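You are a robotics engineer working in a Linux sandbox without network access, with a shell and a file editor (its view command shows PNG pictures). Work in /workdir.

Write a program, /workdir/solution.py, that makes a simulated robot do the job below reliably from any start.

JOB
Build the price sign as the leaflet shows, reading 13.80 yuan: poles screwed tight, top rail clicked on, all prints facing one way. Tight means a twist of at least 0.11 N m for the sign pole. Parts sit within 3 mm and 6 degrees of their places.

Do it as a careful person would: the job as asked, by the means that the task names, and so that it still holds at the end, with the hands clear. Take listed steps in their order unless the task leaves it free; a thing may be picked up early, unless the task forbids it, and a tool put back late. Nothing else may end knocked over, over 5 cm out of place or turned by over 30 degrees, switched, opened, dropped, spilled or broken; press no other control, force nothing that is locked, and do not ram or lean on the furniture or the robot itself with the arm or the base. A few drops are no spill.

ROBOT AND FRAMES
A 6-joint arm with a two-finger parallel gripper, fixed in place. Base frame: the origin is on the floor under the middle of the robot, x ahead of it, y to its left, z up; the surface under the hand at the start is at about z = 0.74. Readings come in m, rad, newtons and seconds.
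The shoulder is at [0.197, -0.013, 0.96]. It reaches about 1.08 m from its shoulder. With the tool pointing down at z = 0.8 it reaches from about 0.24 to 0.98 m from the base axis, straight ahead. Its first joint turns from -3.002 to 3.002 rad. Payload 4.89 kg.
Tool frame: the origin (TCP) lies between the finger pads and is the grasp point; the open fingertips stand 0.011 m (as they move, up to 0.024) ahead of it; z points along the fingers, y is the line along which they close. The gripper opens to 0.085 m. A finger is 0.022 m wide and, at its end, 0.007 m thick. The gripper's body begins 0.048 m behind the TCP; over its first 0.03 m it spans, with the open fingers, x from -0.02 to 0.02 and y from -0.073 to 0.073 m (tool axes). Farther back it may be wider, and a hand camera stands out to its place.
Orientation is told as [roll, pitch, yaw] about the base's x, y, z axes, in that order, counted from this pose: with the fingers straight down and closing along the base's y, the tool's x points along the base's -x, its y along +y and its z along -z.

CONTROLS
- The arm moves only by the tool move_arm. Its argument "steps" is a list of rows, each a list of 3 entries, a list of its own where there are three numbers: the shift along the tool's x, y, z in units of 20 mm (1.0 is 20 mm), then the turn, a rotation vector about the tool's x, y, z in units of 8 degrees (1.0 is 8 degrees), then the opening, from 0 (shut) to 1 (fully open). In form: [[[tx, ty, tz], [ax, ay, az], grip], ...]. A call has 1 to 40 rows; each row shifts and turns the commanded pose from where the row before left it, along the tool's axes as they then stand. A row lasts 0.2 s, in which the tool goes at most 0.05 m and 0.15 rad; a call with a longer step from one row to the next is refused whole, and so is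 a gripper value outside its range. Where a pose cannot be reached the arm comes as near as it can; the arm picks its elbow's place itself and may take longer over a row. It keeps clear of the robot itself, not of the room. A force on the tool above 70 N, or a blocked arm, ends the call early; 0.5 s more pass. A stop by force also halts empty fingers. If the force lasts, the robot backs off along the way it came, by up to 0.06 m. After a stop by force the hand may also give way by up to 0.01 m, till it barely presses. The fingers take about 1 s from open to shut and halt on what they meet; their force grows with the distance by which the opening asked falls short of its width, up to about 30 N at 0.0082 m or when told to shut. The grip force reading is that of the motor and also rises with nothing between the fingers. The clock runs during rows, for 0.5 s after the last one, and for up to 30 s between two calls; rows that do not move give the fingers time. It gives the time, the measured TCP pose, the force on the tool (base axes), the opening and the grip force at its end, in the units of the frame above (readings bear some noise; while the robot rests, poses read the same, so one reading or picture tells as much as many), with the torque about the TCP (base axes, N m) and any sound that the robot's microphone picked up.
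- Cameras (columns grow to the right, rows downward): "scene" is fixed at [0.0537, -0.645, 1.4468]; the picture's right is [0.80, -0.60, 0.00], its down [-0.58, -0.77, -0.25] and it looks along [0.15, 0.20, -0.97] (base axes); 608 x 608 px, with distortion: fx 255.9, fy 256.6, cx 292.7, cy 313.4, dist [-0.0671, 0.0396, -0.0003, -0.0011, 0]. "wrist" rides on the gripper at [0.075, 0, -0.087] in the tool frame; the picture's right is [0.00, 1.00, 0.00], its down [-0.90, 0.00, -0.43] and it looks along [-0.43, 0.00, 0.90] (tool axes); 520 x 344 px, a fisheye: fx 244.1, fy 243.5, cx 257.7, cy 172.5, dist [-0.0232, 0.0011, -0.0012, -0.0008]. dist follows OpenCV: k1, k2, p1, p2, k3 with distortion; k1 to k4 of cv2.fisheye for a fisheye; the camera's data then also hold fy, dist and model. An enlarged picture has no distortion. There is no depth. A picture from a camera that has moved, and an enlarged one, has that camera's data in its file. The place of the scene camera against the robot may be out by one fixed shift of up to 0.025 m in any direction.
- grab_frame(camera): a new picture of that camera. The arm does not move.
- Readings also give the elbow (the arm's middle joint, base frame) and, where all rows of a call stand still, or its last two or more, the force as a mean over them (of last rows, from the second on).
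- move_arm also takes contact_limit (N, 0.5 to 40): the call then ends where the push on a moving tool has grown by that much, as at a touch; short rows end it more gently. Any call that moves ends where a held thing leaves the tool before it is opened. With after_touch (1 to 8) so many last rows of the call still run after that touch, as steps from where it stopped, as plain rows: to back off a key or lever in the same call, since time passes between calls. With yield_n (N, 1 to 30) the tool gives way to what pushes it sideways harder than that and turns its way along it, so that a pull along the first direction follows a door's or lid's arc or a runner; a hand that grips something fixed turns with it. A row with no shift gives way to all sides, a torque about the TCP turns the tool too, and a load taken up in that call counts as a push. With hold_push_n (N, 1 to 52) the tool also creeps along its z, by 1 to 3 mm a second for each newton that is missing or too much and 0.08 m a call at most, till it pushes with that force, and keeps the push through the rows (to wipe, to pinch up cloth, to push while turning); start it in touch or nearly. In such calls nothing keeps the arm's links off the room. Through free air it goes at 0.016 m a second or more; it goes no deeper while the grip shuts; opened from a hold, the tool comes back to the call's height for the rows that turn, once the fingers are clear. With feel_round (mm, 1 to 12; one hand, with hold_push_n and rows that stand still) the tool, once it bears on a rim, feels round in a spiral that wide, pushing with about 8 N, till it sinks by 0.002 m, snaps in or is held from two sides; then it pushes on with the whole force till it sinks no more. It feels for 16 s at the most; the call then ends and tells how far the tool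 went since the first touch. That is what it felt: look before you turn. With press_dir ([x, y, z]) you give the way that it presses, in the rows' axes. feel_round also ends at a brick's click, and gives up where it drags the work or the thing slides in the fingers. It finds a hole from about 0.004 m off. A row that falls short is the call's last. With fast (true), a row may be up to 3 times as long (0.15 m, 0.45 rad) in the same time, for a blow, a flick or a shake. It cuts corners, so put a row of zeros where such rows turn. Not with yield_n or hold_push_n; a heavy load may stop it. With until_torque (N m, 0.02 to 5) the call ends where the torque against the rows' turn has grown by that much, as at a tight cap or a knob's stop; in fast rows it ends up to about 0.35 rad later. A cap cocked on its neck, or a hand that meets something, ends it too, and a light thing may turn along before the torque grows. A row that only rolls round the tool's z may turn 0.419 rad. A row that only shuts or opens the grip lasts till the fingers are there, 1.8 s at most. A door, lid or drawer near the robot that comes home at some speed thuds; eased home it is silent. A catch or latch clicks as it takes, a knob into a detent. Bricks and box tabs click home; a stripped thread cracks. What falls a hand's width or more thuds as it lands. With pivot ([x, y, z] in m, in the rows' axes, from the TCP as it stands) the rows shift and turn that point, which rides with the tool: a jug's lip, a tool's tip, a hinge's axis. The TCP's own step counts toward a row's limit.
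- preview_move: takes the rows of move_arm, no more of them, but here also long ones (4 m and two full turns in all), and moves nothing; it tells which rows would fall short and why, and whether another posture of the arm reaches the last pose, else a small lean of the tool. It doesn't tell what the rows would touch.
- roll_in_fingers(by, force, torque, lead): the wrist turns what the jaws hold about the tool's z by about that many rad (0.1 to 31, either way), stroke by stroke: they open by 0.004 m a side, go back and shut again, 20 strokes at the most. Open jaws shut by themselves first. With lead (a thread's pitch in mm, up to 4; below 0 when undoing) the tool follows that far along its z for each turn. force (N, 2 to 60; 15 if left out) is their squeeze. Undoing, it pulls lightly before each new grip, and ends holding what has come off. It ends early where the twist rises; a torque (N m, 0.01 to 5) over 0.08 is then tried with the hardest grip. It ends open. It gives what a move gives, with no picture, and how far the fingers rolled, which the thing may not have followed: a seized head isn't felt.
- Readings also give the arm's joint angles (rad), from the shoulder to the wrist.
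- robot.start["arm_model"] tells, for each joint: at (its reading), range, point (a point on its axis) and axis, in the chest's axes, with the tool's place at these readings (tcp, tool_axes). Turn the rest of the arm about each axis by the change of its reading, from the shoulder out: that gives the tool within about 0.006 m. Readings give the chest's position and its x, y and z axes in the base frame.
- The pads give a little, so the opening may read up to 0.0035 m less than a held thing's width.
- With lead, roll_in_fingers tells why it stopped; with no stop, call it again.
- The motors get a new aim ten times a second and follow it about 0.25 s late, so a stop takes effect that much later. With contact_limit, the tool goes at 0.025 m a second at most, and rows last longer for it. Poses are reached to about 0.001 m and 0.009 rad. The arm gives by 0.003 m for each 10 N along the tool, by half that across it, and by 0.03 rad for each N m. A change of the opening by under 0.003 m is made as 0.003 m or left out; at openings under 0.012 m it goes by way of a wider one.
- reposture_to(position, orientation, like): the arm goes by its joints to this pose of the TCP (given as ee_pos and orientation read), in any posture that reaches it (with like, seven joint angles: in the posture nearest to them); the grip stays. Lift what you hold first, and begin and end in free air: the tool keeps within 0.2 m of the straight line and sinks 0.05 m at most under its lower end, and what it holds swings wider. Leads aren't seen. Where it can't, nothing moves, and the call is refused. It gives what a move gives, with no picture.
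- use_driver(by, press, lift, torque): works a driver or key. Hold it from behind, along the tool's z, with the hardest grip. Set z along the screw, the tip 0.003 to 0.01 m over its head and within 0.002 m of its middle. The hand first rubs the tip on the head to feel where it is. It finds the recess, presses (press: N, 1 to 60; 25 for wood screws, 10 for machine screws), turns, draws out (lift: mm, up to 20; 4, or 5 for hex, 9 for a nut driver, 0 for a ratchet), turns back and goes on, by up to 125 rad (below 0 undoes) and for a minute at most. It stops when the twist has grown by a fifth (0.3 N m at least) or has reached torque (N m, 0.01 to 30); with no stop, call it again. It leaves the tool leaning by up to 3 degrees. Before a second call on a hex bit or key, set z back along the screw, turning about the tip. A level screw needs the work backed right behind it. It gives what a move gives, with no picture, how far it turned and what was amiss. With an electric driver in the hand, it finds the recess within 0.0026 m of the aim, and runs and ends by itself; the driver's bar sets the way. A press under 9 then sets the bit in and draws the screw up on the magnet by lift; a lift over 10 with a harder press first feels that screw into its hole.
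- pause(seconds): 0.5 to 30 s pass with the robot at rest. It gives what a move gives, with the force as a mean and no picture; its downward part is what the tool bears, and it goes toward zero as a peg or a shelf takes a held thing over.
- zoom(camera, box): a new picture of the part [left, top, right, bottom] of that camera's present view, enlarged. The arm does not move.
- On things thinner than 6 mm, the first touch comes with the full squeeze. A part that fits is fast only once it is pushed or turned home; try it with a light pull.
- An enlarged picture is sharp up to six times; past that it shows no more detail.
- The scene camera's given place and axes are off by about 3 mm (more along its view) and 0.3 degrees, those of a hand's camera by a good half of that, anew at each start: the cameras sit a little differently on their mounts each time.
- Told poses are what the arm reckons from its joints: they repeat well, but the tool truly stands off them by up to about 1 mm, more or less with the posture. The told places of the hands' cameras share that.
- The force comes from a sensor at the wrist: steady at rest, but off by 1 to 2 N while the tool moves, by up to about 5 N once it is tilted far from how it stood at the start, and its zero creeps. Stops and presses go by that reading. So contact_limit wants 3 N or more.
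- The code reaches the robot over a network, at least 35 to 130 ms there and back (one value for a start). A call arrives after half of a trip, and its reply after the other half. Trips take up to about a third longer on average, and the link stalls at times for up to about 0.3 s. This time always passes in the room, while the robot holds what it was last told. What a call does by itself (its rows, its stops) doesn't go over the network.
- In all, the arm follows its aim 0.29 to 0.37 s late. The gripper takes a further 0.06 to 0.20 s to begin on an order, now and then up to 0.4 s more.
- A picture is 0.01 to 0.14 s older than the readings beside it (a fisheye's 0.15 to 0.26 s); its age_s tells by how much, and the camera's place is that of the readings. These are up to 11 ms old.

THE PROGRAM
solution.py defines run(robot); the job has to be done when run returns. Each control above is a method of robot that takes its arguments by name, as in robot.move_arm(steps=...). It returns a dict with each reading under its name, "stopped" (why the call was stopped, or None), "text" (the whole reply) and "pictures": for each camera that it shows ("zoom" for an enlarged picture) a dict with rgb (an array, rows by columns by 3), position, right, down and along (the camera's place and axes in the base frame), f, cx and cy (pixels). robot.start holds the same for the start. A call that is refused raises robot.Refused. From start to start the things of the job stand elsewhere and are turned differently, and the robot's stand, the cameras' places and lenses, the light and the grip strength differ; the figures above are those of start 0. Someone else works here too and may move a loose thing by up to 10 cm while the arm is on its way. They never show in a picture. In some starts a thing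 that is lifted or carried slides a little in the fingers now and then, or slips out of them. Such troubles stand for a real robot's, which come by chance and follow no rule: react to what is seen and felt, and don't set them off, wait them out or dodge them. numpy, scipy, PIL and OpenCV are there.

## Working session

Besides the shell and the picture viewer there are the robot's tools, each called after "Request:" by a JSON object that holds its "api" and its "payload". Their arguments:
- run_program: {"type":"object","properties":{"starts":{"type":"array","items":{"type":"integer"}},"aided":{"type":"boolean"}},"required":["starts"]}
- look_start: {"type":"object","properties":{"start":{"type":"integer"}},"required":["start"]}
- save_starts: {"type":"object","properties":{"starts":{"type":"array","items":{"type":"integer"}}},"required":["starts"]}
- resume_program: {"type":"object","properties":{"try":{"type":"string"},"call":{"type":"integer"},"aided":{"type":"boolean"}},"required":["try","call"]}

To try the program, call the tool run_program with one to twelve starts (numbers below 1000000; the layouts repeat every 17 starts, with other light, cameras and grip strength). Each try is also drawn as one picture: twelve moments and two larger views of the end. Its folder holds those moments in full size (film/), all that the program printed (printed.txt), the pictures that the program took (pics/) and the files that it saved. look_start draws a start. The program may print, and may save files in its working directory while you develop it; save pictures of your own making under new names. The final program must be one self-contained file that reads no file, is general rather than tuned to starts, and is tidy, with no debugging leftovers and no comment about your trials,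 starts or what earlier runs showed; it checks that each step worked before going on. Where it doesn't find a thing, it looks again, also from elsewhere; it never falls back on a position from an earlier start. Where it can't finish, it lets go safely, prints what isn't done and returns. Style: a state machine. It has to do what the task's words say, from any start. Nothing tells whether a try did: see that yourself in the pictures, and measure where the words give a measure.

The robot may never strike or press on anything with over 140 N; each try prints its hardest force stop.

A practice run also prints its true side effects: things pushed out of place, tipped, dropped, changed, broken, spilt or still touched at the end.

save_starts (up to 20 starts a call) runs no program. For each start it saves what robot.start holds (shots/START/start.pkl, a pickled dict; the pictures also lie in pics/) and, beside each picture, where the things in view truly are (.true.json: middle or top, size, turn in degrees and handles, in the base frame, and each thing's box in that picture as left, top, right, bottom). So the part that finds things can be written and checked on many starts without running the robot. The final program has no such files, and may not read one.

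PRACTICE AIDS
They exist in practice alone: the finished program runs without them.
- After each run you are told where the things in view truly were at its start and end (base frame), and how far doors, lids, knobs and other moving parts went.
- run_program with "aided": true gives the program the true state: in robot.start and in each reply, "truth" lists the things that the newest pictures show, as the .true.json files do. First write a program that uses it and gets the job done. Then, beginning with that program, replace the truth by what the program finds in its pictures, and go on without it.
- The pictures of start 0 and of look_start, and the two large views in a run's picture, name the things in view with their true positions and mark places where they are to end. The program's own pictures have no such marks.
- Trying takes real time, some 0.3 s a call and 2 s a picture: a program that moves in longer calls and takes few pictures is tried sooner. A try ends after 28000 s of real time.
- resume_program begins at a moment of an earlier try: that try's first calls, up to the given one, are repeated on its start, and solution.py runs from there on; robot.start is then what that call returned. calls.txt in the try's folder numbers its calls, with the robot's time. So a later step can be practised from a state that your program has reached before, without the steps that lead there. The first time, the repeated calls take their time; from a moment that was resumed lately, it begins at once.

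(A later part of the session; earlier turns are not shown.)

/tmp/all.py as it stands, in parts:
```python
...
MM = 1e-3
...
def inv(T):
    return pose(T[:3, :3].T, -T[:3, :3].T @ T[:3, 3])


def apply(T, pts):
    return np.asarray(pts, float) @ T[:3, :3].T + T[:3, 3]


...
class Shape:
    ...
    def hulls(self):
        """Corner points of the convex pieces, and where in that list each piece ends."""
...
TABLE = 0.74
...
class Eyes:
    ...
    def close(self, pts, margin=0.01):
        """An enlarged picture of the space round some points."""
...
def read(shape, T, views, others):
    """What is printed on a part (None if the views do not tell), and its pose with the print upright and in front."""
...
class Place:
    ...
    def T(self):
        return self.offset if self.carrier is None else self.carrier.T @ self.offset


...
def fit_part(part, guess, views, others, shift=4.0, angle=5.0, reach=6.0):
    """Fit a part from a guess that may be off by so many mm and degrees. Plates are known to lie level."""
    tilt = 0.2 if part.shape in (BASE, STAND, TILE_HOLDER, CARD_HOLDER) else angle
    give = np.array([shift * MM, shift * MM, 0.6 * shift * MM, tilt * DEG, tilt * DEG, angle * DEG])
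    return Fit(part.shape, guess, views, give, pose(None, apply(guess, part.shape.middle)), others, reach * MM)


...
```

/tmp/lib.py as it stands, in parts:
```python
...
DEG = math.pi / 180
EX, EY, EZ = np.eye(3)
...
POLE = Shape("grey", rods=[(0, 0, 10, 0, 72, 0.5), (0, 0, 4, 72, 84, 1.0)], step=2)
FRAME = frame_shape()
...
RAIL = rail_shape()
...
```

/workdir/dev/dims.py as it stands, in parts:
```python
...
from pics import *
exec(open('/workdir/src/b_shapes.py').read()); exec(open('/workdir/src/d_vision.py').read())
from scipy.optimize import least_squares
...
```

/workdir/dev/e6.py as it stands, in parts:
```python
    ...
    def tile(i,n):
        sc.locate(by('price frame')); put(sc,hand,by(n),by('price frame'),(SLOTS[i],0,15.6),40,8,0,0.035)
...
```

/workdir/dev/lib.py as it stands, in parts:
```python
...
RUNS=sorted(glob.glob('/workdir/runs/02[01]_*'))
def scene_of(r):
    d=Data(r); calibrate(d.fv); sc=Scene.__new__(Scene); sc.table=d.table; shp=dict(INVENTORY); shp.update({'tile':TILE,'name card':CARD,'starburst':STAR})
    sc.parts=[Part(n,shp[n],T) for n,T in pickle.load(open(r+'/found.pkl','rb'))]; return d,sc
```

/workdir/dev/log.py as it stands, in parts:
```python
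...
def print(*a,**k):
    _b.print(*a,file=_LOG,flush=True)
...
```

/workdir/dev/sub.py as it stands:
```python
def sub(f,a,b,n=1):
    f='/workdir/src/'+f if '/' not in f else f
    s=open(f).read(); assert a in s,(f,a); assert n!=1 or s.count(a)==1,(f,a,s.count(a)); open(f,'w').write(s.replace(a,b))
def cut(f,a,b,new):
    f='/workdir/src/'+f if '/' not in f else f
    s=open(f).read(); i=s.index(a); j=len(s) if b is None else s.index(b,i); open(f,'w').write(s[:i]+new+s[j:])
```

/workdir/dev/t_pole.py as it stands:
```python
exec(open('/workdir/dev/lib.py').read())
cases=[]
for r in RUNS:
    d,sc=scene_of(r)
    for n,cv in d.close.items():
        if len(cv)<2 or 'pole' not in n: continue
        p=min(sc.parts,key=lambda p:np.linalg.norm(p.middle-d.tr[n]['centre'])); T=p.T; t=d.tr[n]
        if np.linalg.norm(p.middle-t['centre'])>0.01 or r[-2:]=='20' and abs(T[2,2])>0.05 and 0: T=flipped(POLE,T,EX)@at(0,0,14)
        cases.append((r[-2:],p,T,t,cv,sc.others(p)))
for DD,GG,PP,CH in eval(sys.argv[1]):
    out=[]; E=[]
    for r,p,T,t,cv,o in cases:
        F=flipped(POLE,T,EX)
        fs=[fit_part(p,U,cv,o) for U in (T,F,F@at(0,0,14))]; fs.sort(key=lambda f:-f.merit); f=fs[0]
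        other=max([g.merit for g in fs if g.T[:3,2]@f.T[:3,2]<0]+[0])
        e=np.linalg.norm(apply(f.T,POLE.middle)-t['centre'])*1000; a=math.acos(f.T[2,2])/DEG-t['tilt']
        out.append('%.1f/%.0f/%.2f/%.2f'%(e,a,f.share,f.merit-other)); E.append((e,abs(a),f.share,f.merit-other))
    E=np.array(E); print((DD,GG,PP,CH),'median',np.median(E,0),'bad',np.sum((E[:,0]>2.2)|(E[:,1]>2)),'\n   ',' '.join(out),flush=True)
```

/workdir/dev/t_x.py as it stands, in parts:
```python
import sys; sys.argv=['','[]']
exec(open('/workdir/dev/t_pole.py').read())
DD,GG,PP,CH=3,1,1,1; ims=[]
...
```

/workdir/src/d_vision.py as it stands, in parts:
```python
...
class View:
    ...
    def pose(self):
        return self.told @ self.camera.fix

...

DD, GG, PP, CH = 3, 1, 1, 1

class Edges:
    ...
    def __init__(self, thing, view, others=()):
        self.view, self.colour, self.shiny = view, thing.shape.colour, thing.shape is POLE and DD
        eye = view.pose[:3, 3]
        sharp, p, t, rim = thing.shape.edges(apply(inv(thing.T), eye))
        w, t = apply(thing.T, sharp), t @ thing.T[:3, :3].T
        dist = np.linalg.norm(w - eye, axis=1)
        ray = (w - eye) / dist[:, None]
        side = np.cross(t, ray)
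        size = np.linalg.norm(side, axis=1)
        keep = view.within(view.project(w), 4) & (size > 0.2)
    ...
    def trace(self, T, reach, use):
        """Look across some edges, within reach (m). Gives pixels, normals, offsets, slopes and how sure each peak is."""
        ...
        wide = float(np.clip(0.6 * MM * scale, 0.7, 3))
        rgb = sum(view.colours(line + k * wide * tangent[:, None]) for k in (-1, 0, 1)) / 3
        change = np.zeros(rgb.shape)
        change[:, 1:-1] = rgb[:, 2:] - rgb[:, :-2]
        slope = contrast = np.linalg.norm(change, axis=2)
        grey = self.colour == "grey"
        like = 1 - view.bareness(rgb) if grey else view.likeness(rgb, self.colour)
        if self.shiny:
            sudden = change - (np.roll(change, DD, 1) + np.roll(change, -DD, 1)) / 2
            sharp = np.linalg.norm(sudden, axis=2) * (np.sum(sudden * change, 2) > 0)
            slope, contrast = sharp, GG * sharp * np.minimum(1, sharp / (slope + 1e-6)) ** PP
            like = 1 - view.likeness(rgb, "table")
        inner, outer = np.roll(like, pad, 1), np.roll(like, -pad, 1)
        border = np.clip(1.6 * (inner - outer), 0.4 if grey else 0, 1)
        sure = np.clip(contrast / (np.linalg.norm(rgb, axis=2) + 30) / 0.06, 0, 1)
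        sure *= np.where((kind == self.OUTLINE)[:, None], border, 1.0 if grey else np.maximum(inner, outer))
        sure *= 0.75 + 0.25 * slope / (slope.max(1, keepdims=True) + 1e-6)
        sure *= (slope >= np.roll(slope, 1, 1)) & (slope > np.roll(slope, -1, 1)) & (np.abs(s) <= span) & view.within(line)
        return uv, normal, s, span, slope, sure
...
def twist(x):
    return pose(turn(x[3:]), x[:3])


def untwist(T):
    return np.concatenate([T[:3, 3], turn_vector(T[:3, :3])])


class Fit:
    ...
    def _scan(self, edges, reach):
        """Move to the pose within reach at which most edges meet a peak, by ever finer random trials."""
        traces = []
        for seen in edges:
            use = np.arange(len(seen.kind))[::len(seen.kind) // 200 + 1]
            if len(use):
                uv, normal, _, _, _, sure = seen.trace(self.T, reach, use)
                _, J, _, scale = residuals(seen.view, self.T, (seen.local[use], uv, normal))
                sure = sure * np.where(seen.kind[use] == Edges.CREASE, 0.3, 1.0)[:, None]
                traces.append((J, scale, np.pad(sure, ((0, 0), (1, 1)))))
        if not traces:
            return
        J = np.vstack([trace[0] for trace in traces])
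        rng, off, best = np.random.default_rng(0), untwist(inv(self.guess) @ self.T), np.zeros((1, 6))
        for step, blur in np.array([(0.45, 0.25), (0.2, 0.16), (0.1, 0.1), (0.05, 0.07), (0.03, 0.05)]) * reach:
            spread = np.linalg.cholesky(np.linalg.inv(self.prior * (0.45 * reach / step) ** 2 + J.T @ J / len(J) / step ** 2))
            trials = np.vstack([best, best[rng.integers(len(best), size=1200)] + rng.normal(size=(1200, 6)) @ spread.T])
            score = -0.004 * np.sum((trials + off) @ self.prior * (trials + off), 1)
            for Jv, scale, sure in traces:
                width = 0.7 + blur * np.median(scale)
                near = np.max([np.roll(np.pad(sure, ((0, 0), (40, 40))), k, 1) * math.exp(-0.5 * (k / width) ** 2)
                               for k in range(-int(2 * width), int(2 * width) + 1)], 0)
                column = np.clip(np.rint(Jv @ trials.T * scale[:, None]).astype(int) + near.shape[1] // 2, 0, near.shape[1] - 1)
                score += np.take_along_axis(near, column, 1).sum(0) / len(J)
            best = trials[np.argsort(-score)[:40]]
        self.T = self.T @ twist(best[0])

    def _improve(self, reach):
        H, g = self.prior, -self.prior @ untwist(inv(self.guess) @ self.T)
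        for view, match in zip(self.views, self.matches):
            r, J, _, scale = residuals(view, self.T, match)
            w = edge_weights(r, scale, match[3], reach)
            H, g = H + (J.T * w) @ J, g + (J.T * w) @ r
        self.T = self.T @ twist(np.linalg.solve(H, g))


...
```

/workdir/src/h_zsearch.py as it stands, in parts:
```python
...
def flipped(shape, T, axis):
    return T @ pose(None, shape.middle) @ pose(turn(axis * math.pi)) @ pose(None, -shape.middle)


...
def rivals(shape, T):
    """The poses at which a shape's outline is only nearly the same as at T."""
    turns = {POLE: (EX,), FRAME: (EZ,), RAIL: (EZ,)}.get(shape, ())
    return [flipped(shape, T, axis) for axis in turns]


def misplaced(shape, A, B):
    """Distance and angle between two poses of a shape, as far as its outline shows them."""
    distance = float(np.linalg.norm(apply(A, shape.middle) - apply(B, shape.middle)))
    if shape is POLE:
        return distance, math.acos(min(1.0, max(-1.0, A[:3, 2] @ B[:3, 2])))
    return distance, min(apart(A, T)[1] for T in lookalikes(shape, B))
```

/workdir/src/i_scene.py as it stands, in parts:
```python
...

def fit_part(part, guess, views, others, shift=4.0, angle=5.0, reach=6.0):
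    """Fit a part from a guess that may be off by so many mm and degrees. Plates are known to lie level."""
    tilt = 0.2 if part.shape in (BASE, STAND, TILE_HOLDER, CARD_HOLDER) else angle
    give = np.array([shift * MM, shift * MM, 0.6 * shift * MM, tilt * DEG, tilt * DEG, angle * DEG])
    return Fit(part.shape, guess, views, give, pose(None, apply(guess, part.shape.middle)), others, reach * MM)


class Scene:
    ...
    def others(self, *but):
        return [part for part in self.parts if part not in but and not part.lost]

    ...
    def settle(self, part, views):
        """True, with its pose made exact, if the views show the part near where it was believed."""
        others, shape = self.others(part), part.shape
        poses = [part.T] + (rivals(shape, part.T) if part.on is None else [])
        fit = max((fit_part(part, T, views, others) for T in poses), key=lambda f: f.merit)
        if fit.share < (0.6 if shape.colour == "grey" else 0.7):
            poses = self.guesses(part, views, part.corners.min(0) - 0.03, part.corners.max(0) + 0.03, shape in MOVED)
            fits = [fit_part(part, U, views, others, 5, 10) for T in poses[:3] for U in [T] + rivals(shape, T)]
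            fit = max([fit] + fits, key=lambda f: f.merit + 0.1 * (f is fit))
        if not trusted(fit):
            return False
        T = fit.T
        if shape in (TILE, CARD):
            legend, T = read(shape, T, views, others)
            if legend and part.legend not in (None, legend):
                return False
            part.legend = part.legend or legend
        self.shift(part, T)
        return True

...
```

View /workdir/pics/m.png

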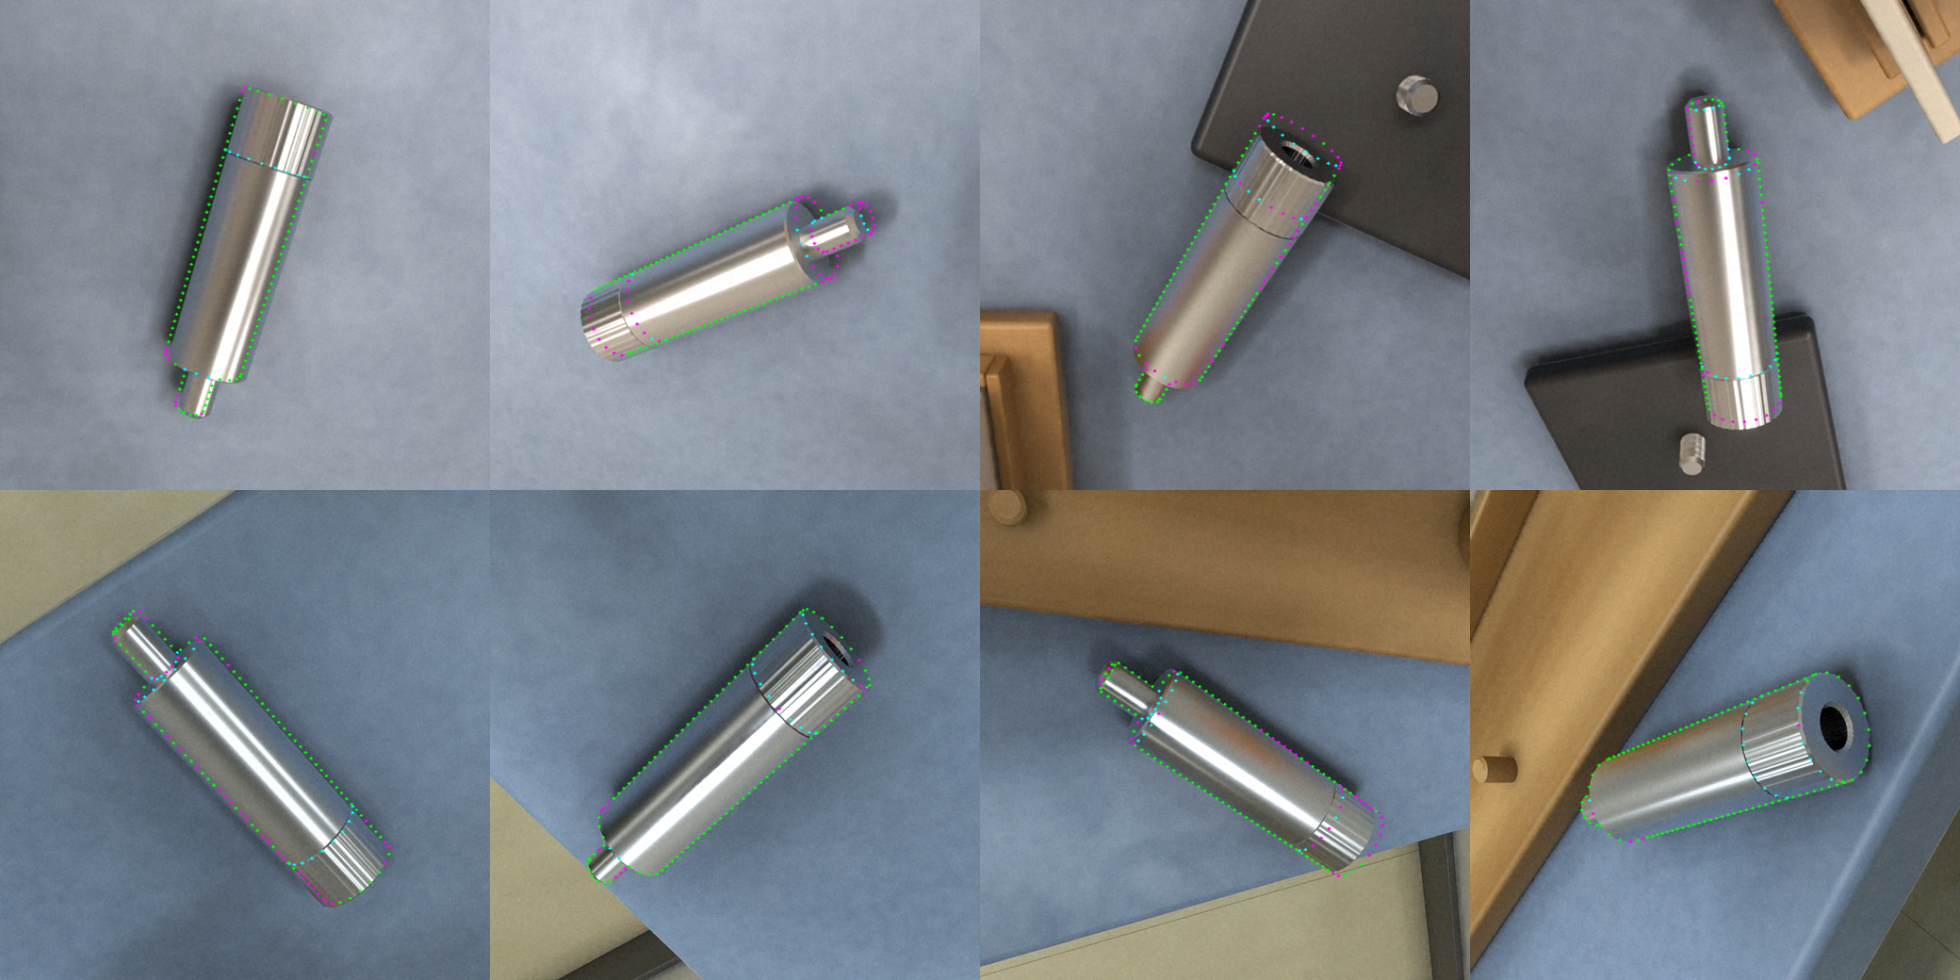

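```bash
cd /workdir; python3 - <<'E'
import sys; sys.path.insert(0,'/workdir/dev')
from sub import *
cut('src/d_vision.py','''        J = np.vstack([trace[0] for trace in traces])''','''    def _improve(self, reach):''','''        J = np.vstack([trace[0] for trace in traces])
        rarity = np.linalg.inv(J.T @ J / len(J) / MM ** 2 + self.prior)
        shares = [np.sum(Jv @ rarity * Jv, 1) ** LV for Jv, _, _ in traces]
        hull, up = self.shape.hulls[0], self.T[2, :3]
        lifts, above = np.hstack([np.tile(up, (len(hull), 1)), np.cross(hull, up)]), apply(self.T, hull)[:, 2] - TABLE
        rng, off, best = np.random.default_rng(0), untwist(inv(self.guess) @ self.T), np.zeros((1, 6))
        for step, blur in np.array([(0.45, 0.25), (0.2, 0.16), (0.1, 0.1), (0.05, 0.07), (0.03, 0.05)]) * reach:
            spread = np.linalg.inv(self.prior * (0.45 * reach / step) ** 2 + J.T @ J / len(J) / step ** 2)
            steps = rng.normal(size=(1200, 6)) @ np.linalg.cholesky(spread).T
            trials = np.vstack([best, best[rng.integers(len(best), size=len(steps))] + steps])
            score = 0.05 * np.minimum((trials @ lifts.T + above).min(1) / MM + 1.5, 0)
            score -= 0.004 * np.sum((trials + off) @ self.prior * (trials + off), 1)
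            for (Jv, scale, sure), share in zip(traces, shares):
                width = 0.7 + blur * np.median(scale)
                near = np.max([np.roll(sure, k, 1) * math.exp(-0.5 * (k / width) ** 2)
                               for k in range(-int(2 * width), int(2 * width) + 1)], 0)
                column = np.rint(Jv @ trials.T * scale[:, None]).astype(int) + near.shape[1] // 2
                score += share @ np.take_along_axis(near, np.clip(column, 0, near.shape[1] - 1), 1) / sum(map(sum, shares))
            best = trials[np.argsort(-score)[:40]]
        self.T = self.T @ twist(best[0])

''')
sub('src/d_vision.py','np.pad(sure, ((0, 0), (1, 1)))','np.pad(sure, ((0, 0), (40, 40)))')
sub('src/d_vision.py','DD, GG, PP, CH = 3, 1, 1, 1','DD, GG, PP, CH, LV = 3, 1, 1, 1, 0.5')
sub('dev/t_pole.py','for DD,GG,PP,CH in','for DD,GG,PP,CH,LV in')
sub('dev/t_pole.py','print((DD,GG,PP,CH)','print((DD,GG,PP,CH,LV)')
sub('dev/t_pole.py','fit_part(p,U,cv,o)','fit_part(p,U,cv,o,5,10)')
E
export OMP_NUM_THREADS=1; time (python3 dev/t_pole.py "[(3,1,1,1,0),(3,1,1,1,0.5),(3,1,1,1,1)]" > /tmp/o0 2>&1 & python3 dev/t_pole.py "[(2,1.5,1,1,0),(2,1.5,1,1,0.5),(2,1.5,1,1,1)]" > /tmp/o1 2>&1; wait); cat /tmp/o0 /tmp/o1
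```

```text
(3, 1, 1, 1, 0) median [1.07 0.73 0.86 0.21] bad 2 
    0.8/1/0.84/0.21 2.6/-5/0.80/0.22 0.7/-0/0.77/0.14 1.2/-0/0.81/0.15 2.1/1/0.80/0.20 2.6/1/0.87/0.26 1.1/0/0.89/0.28 1.1/1/0.87/0.19 1.5/1/0.93/0.25 1.1/1/0.93/0.26 0.8/0/0.91/0.15 1.1/0/0.90/0.24 1.4/0/0.81/0.22 0.1/1/0.91/0.30 0.8/1/0.82/0.18 0.9/1/0.65/0.13 0.4/-1/0.86/0.30 0.9/-0/0.92/0.20
(3, 1, 1, 1, 0.5) median [0.99 0.73 0.87 0.23] bad 1 
    1.0/0/0.88/0.24 0.6/-1/0.85/0.17 0.7/-0/0.76/0.17 0.9/1/0.72/0.14 2.2/2/0.81/0.25 2.6/1/0.85/0.26 1.1/0/0.89/0.30 1.1/1/0.87/0.22 1.5/1/0.90/0.21 1.1/1/0.90/0.24 1.0/1/0.88/0.17 1.1/1/0.88/0.28 0.6/-1/0.87/0.25 0.1/1/0.92/0.29 0.6/-0/0.81/0.28 1.1/1/0.66/0.16 0.3/-1/0.83/0.23 0.9/-0/0.93/0.23
(3, 1, 1, 1, 1) median [1.07 0.54 0.88 0.25] bad 1 
    0.7/-0/0.77/0.23 0.7/1/0.90/0.31 0.7/-0/0.77/0.21 1.4/-1/0.84/0.20 2.1/1/0.81/0.30 1.2/0/0.86/0.25 1.1/0/0.90/0.31 1.1/1/0.87/0.24 1.5/1/0.94/0.27 1.1/1/0.93/0.25 0.6/2/0.88/0.17 1.2/0/0.92/0.28 1.4/0/0.86/0.24 0.1/1/0.91/0.31 0.7/1/0.86/0.31 1.3/1/0.66/0.14 0.9/-0/0.88/0.31 0.9/-0/0.94/0.22
(2, 1.5, 1, 1, 0) median [1.03 0.72 0.85 0.2 ] bad 2 
    1.0/1/0.86/0.14 2.4/-5/0.71/0.08 0.6/-0/0.75/0.20 0.9/1/0.63/0.17 2.1/1/0.77/0.21 2.5/1/0.83/0.17 1.2/0/0.86/0.28 1.1/1/0.86/0.16 1.5/1/0.91/0.23 1.0/1/0.94/0.27 0.8/0/0.90/0.06 1.1/1/0.92/0.19 1.2/1/0.83/0.26 0.2/1/0.90/0.32 0.6/-0/0.82/0.18 1.1/1/0.73/0.15 0.9/-0/0.82/0.25 0.8/0/0.87/0.28
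(2, 1.5, 1, 1, 0.5) median [1.05 0.68 0.86 0.2 ] bad 1 
    1.0/1/0.86/0.19 2.5/-5/0.74/0.18 0.7/-0/0.74/0.15 0.9/1/0.63/0.19 2.2/1/0.77/0.17 1.2/0/0.87/0.25 1.2/0/0.80/0.14 1.1/1/0.88/0.21 1.5/1/0.92/0.21 1.0/1/0.94/0.24 1.1/-0/0.96/0.13 1.1/1/0.90/0.25 0.2/-1/0.90/0.31 0.2/1/0.89/0.29 0.6/0/0.81/0.23 1.1/1/0.72/0.18 0.9/-0/0.72/0.23 0.8/0/0.87/0.20
(2, 1.5, 1, 1, 1) median [0.99 0.69 0.87 0.23] bad 0 
    0.8/-0/0.84/0.18 0.7/1/0.88/0.28 0.6/-0/0.75/0.11 0.8/1/0.61/0.10 2.2/1/0.77/0.24 1.2/0/0.89/0.28 1.2/0/0.86/0.35 1.1/1/0.86/0.19 1.5/1/0.91/0.23 1.0/1/0.93/0.24 0.6/1/0.90/0.16 1.1/1/0.88/0.21 1.1/1/0.90/0.35 0.2/1/0.92/0.30 0.6/0/0.84/0.23 1.0/1/0.71/0.20 1.0/-0/0.80/0.34 0.8/0/0.88/0.21
real	0m39.124s
user	1m9.751s
sys	0m1.591s
```

```bash
cd /workdir; python3 - <<'E'
import sys; sys.path.insert(0,'/workdir/dev')
from sub import *
f='src/d_vision.py'
sub(f,'DD, GG, PP, CH, LV = 3, 1, 1, 1, 0.5\n\n\n','')
sub(f,'thing.shape is POLE and DD','thing.shape is POLE')
sub(f,'np.roll(change, DD, 1) + np.roll(change, -DD, 1)','np.roll(change, 3, 1) + np.roll(change, -3, 1)')
sub(f,'GG * sharp * np.minimum(1, sharp / (slope + 1e-6)) ** PP','sharp * np.minimum(1, sharp / (slope + 1e-6))')
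sub(f,'np.sum(Jv @ rarity * Jv, 1) ** LV','np.sum(Jv @ rarity * Jv, 1)')
sub(f,'''        """Move to the pose within reach at which most edges meet a peak, by ever finer random trials."""''','''        """Move to the pose within reach at which the edges best meet peaks, by ever finer random trials.

        Edges that tell what few others tell count for more, and a pose that sinks into the table for less.
        """''')
sub('src/i_scene.py','shift=4.0, angle=5.0, reach=6.0','shift=5.0, angle=8.0, reach=6.0')
sub('src/i_scene.py','fit_part(part, U, views, others, 5, 10)','fit_part(part, U, views, others)')
sub('src/h_zsearch.py','''    turns = {POLE: (EX,), FRAME: (EZ,), RAIL: (EZ,)}.get(shape, ())
    return [flipped(shape, T, axis) for axis in turns]''','''    if shape is POLE:
        return [flipped(shape, T, EX) @ pose(p=EZ * shift * MM) for shift in (0, 14)]
    return [flipped(shape, T, EZ)] if shape in (FRAME, RAIL) else []''')
E
cat > dev/t_fit.py <<'E'
exec(open('/workdir/dev/lib.py').read())
rng=np.random.default_rng(1)
for r in RUNS[int(sys.argv[1])::2]:
    d,sc=scene_of(r)
    for n,cv in d.close.items():
        if len(cv)<2 or 'pole' in n: continue
        p=min(sc.parts,key=lambda p:np.linalg.norm(p.middle-d.tr[n]['centre'])); o=sc.others(p); t=d.tr[n]; out=[]; t0=time.time()
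        for k in range(4):
            x=rng.normal(size=6)*([2.5*MM]*3+[min(5*DEG,2.5*MM/p.shape.radius)]*3)*(k>0); A=pose(None,p.middle)
            f=fit_part(p,A@twist(x)@inv(A)@p.T,cv,o)
            out.append('%.1f/%.1f/%.2f'%(np.linalg.norm(apply(f.T,p.shape.middle)-t['centre'])*1000,math.acos(f.T[2,2])/DEG-t['tilt'],f.share))
        print(r[-2:],n[:9],' '.join(out),'rival %.2f'%(f.merit-max([0]+[fit_part(p,U,cv,o).merit for U in rivals(p.shape,f.T)])),'%.1fs'%((time.time()-t0)/5),flush=True)
E
export OMP_NUM_THREADS=1; (python3 dev/t_fit.py 0 > /tmp/o0 2>&1 & python3 dev/t_fit.py 1 > /tmp/o1 2>&1; wait); cat /tmp/o0 /tmp/o1 | sort -k2,3
```

```text
17 number ei 0.5/0.3/0.94 1.8/11.9/0.26 0.5/0.2/0.93 0.6/0.4/0.93 rival 1.43 0.1s
18 number ei 0.6/2.1/0.84 1.0/15.6/0.21 0.5/0.9/0.85 0.7/1.5/0.83 rival 1.33 0.1s
20 number ei 0.5/0.4/0.81 1.3/4.1/0.78 0.9/3.4/0.78 0.5/0.4/0.80 rival 1.30 0.1s
22 number ei 0.7/1.4/0.69 0.7/2.0/0.76 1.0/2.2/0.77 3.3/7.2/0.59 rival 1.07 0.1s
24 number ei 0.8/0.7/0.95 0.8/0.7/0.95 0.8/0.7/0.96 0.8/0.8/0.94 rival 1.44 0.1s
26 number ei 0.5/0.2/0.94 0.6/1.1/0.92 0.5/0.2/0.94 0.5/0.3/0.92 rival 1.42 0.1s
27 number ei 2.6/3.4/0.71 8.7/2.9/0.54 2.6/3.5/0.76 2.3/4.6/0.75 rival 1.15 0.1s
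30 number ei 4.5/6.5/0.82 11.2/4.9/0.70 1.5/0.9/0.85 2.5/1.1/0.88 rival 0.88 0.1s
32 number ei 1.4/2.1/0.81 1.5/2.4/0.81 1.0/1.1/0.81 1.4/2.2/0.79 rival 0.79 0.1s
17 orange st 1.4/0.1/0.93 1.4/0.1/0.93 1.4/0.1/0.93 1.4/0.1/0.93 rival 1.41 0.1s
18 orange st 0.6/0.1/0.93 0.6/0.1/0.93 0.6/0.1/0.93 0.6/0.1/0.93 rival 1.41 0.1s
20 orange st 1.8/0.1/0.87 1.8/0.1/0.87 1.8/0.1/0.87 1.8/0.1/0.87 rival 1.34 0.2s
22 orange st 1.0/0.3/0.94 1.0/0.3/0.94 1.0/0.3/0.94 1.0/0.4/0.96 rival 1.45 0.1s
24 orange st 0.5/0.1/0.90 0.5/0.1/0.91 0.5/0.1/0.90 0.5/0.1/0.90 rival 1.36 0.1s
26 orange st 0.5/1.0/0.68 0.7/0.1/0.57 0.9/0.9/0.62 0.5/1.1/0.66 rival 1.03 0.1s
27 orange st 0.8/0.0/0.95 0.8/0.0/0.95 0.8/0.0/0.95 0.8/0.0/0.95 rival 1.42 0.1s
30 orange st 1.6/0.1/0.94 1.6/0.1/0.94 1.6/0.1/0.94 1.6/0.1/0.94 rival 1.44 0.1s
32 orange st 2.9/0.1/0.80 2.9/0.1/0.80 2.9/0.1/0.79 2.9/0.1/0.80 rival 1.27 0.1s
17 price fra 1.5/0.2/0.93 1.5/0.2/0.93 1.5/0.2/0.93 1.5/0.2/0.93 rival 0.47 0.3s
18 price fra 0.7/0.2/0.88 0.7/0.2/0.88 0.8/0.2/0.88 0.7/0.2/0.88 rival 0.23 0.3s
20 price fra 2.3/0.1/0.88 2.2/0.6/0.93 2.4/0.1/0.86 2.4/0.1/0.86 rival 0.21 0.4s
22 price fra 1.2/0.2/0.97 1.2/0.2/0.97 1.2/0.2/0.97 1.2/0.3/0.97 rival 0.43 0.4s
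24 price fra 0.8/0.2/1.00 0.8/0.2/1.00 0.8/0.2/1.00 0.8/0.2/1.00 rival 0.30 0.3s
26 price fra 1.3/0.1/0.91 1.3/0.1/0.91 1.4/0.1/0.91 1.3/0.1/0.91 rival 0.14 0.4s
27 price fra 0.8/0.3/0.99 0.8/0.3/0.99 0.8/0.3/0.99 0.8/0.3/0.99 rival 0.29 0.4s
30 price fra 1.1/0.2/1.00 1.1/0.2/1.00 1.1/0.2/1.00 1.1/0.2/1.00 rival 0.24 0.4s
32 price fra 0.8/0.3/0.88 0.8/0.3/0.88 0.8/0.4/0.89 0.8/0.4/0.89 rival 0.34 0.4s
17 top rail 1.9/0.9/0.92 1.9/0.9/0.92 1.9/0.9/0.91 1.9/0.9/0.92 rival 0.15 0.2s
18 top rail 3.2/1.5/0.78 3.0/4.1/0.80 5.1/8.3/0.54 3.1/2.4/0.82 rival 0.25 0.2s
20 top rail 2.0/0.0/0.74 2.0/0.0/0.73 2.0/0.0/0.74 2.0/-0.0/0.73 rival 0.23 0.3s
22 top rail 0.6/-0.3/0.73 0.7/3.2/0.74 0.7/3.2/0.74 0.5/-0.3/0.73 rival 0.17 0.2s
24 top rail 0.6/-0.5/0.77 0.6/-0.5/0.77 0.6/-0.5/0.78 0.6/-0.5/0.77 rival 0.22 0.2s
26 top rail 1.8/5.6/0.76 1.8/6.1/0.72 1.8/6.1/0.72 1.8/6.3/0.72 rival 0.34 0.2s
27 top rail 0.6/2.2/0.99 0.6/2.1/0.99 0.6/2.2/0.99 0.6/2.2/0.99 rival 0.13 0.2s
30 top rail 2.9/0.2/0.94 2.9/0.2/0.95 2.9/0.2/0.95 2.9/0.2/0.95 rival 0.08 0.3s
32 top rail 1.1/1.1/0.82 1.1/1.6/0.86 1.0/0.4/0.82 1.0/0.6/0.82 rival 0.25 0.2s
```

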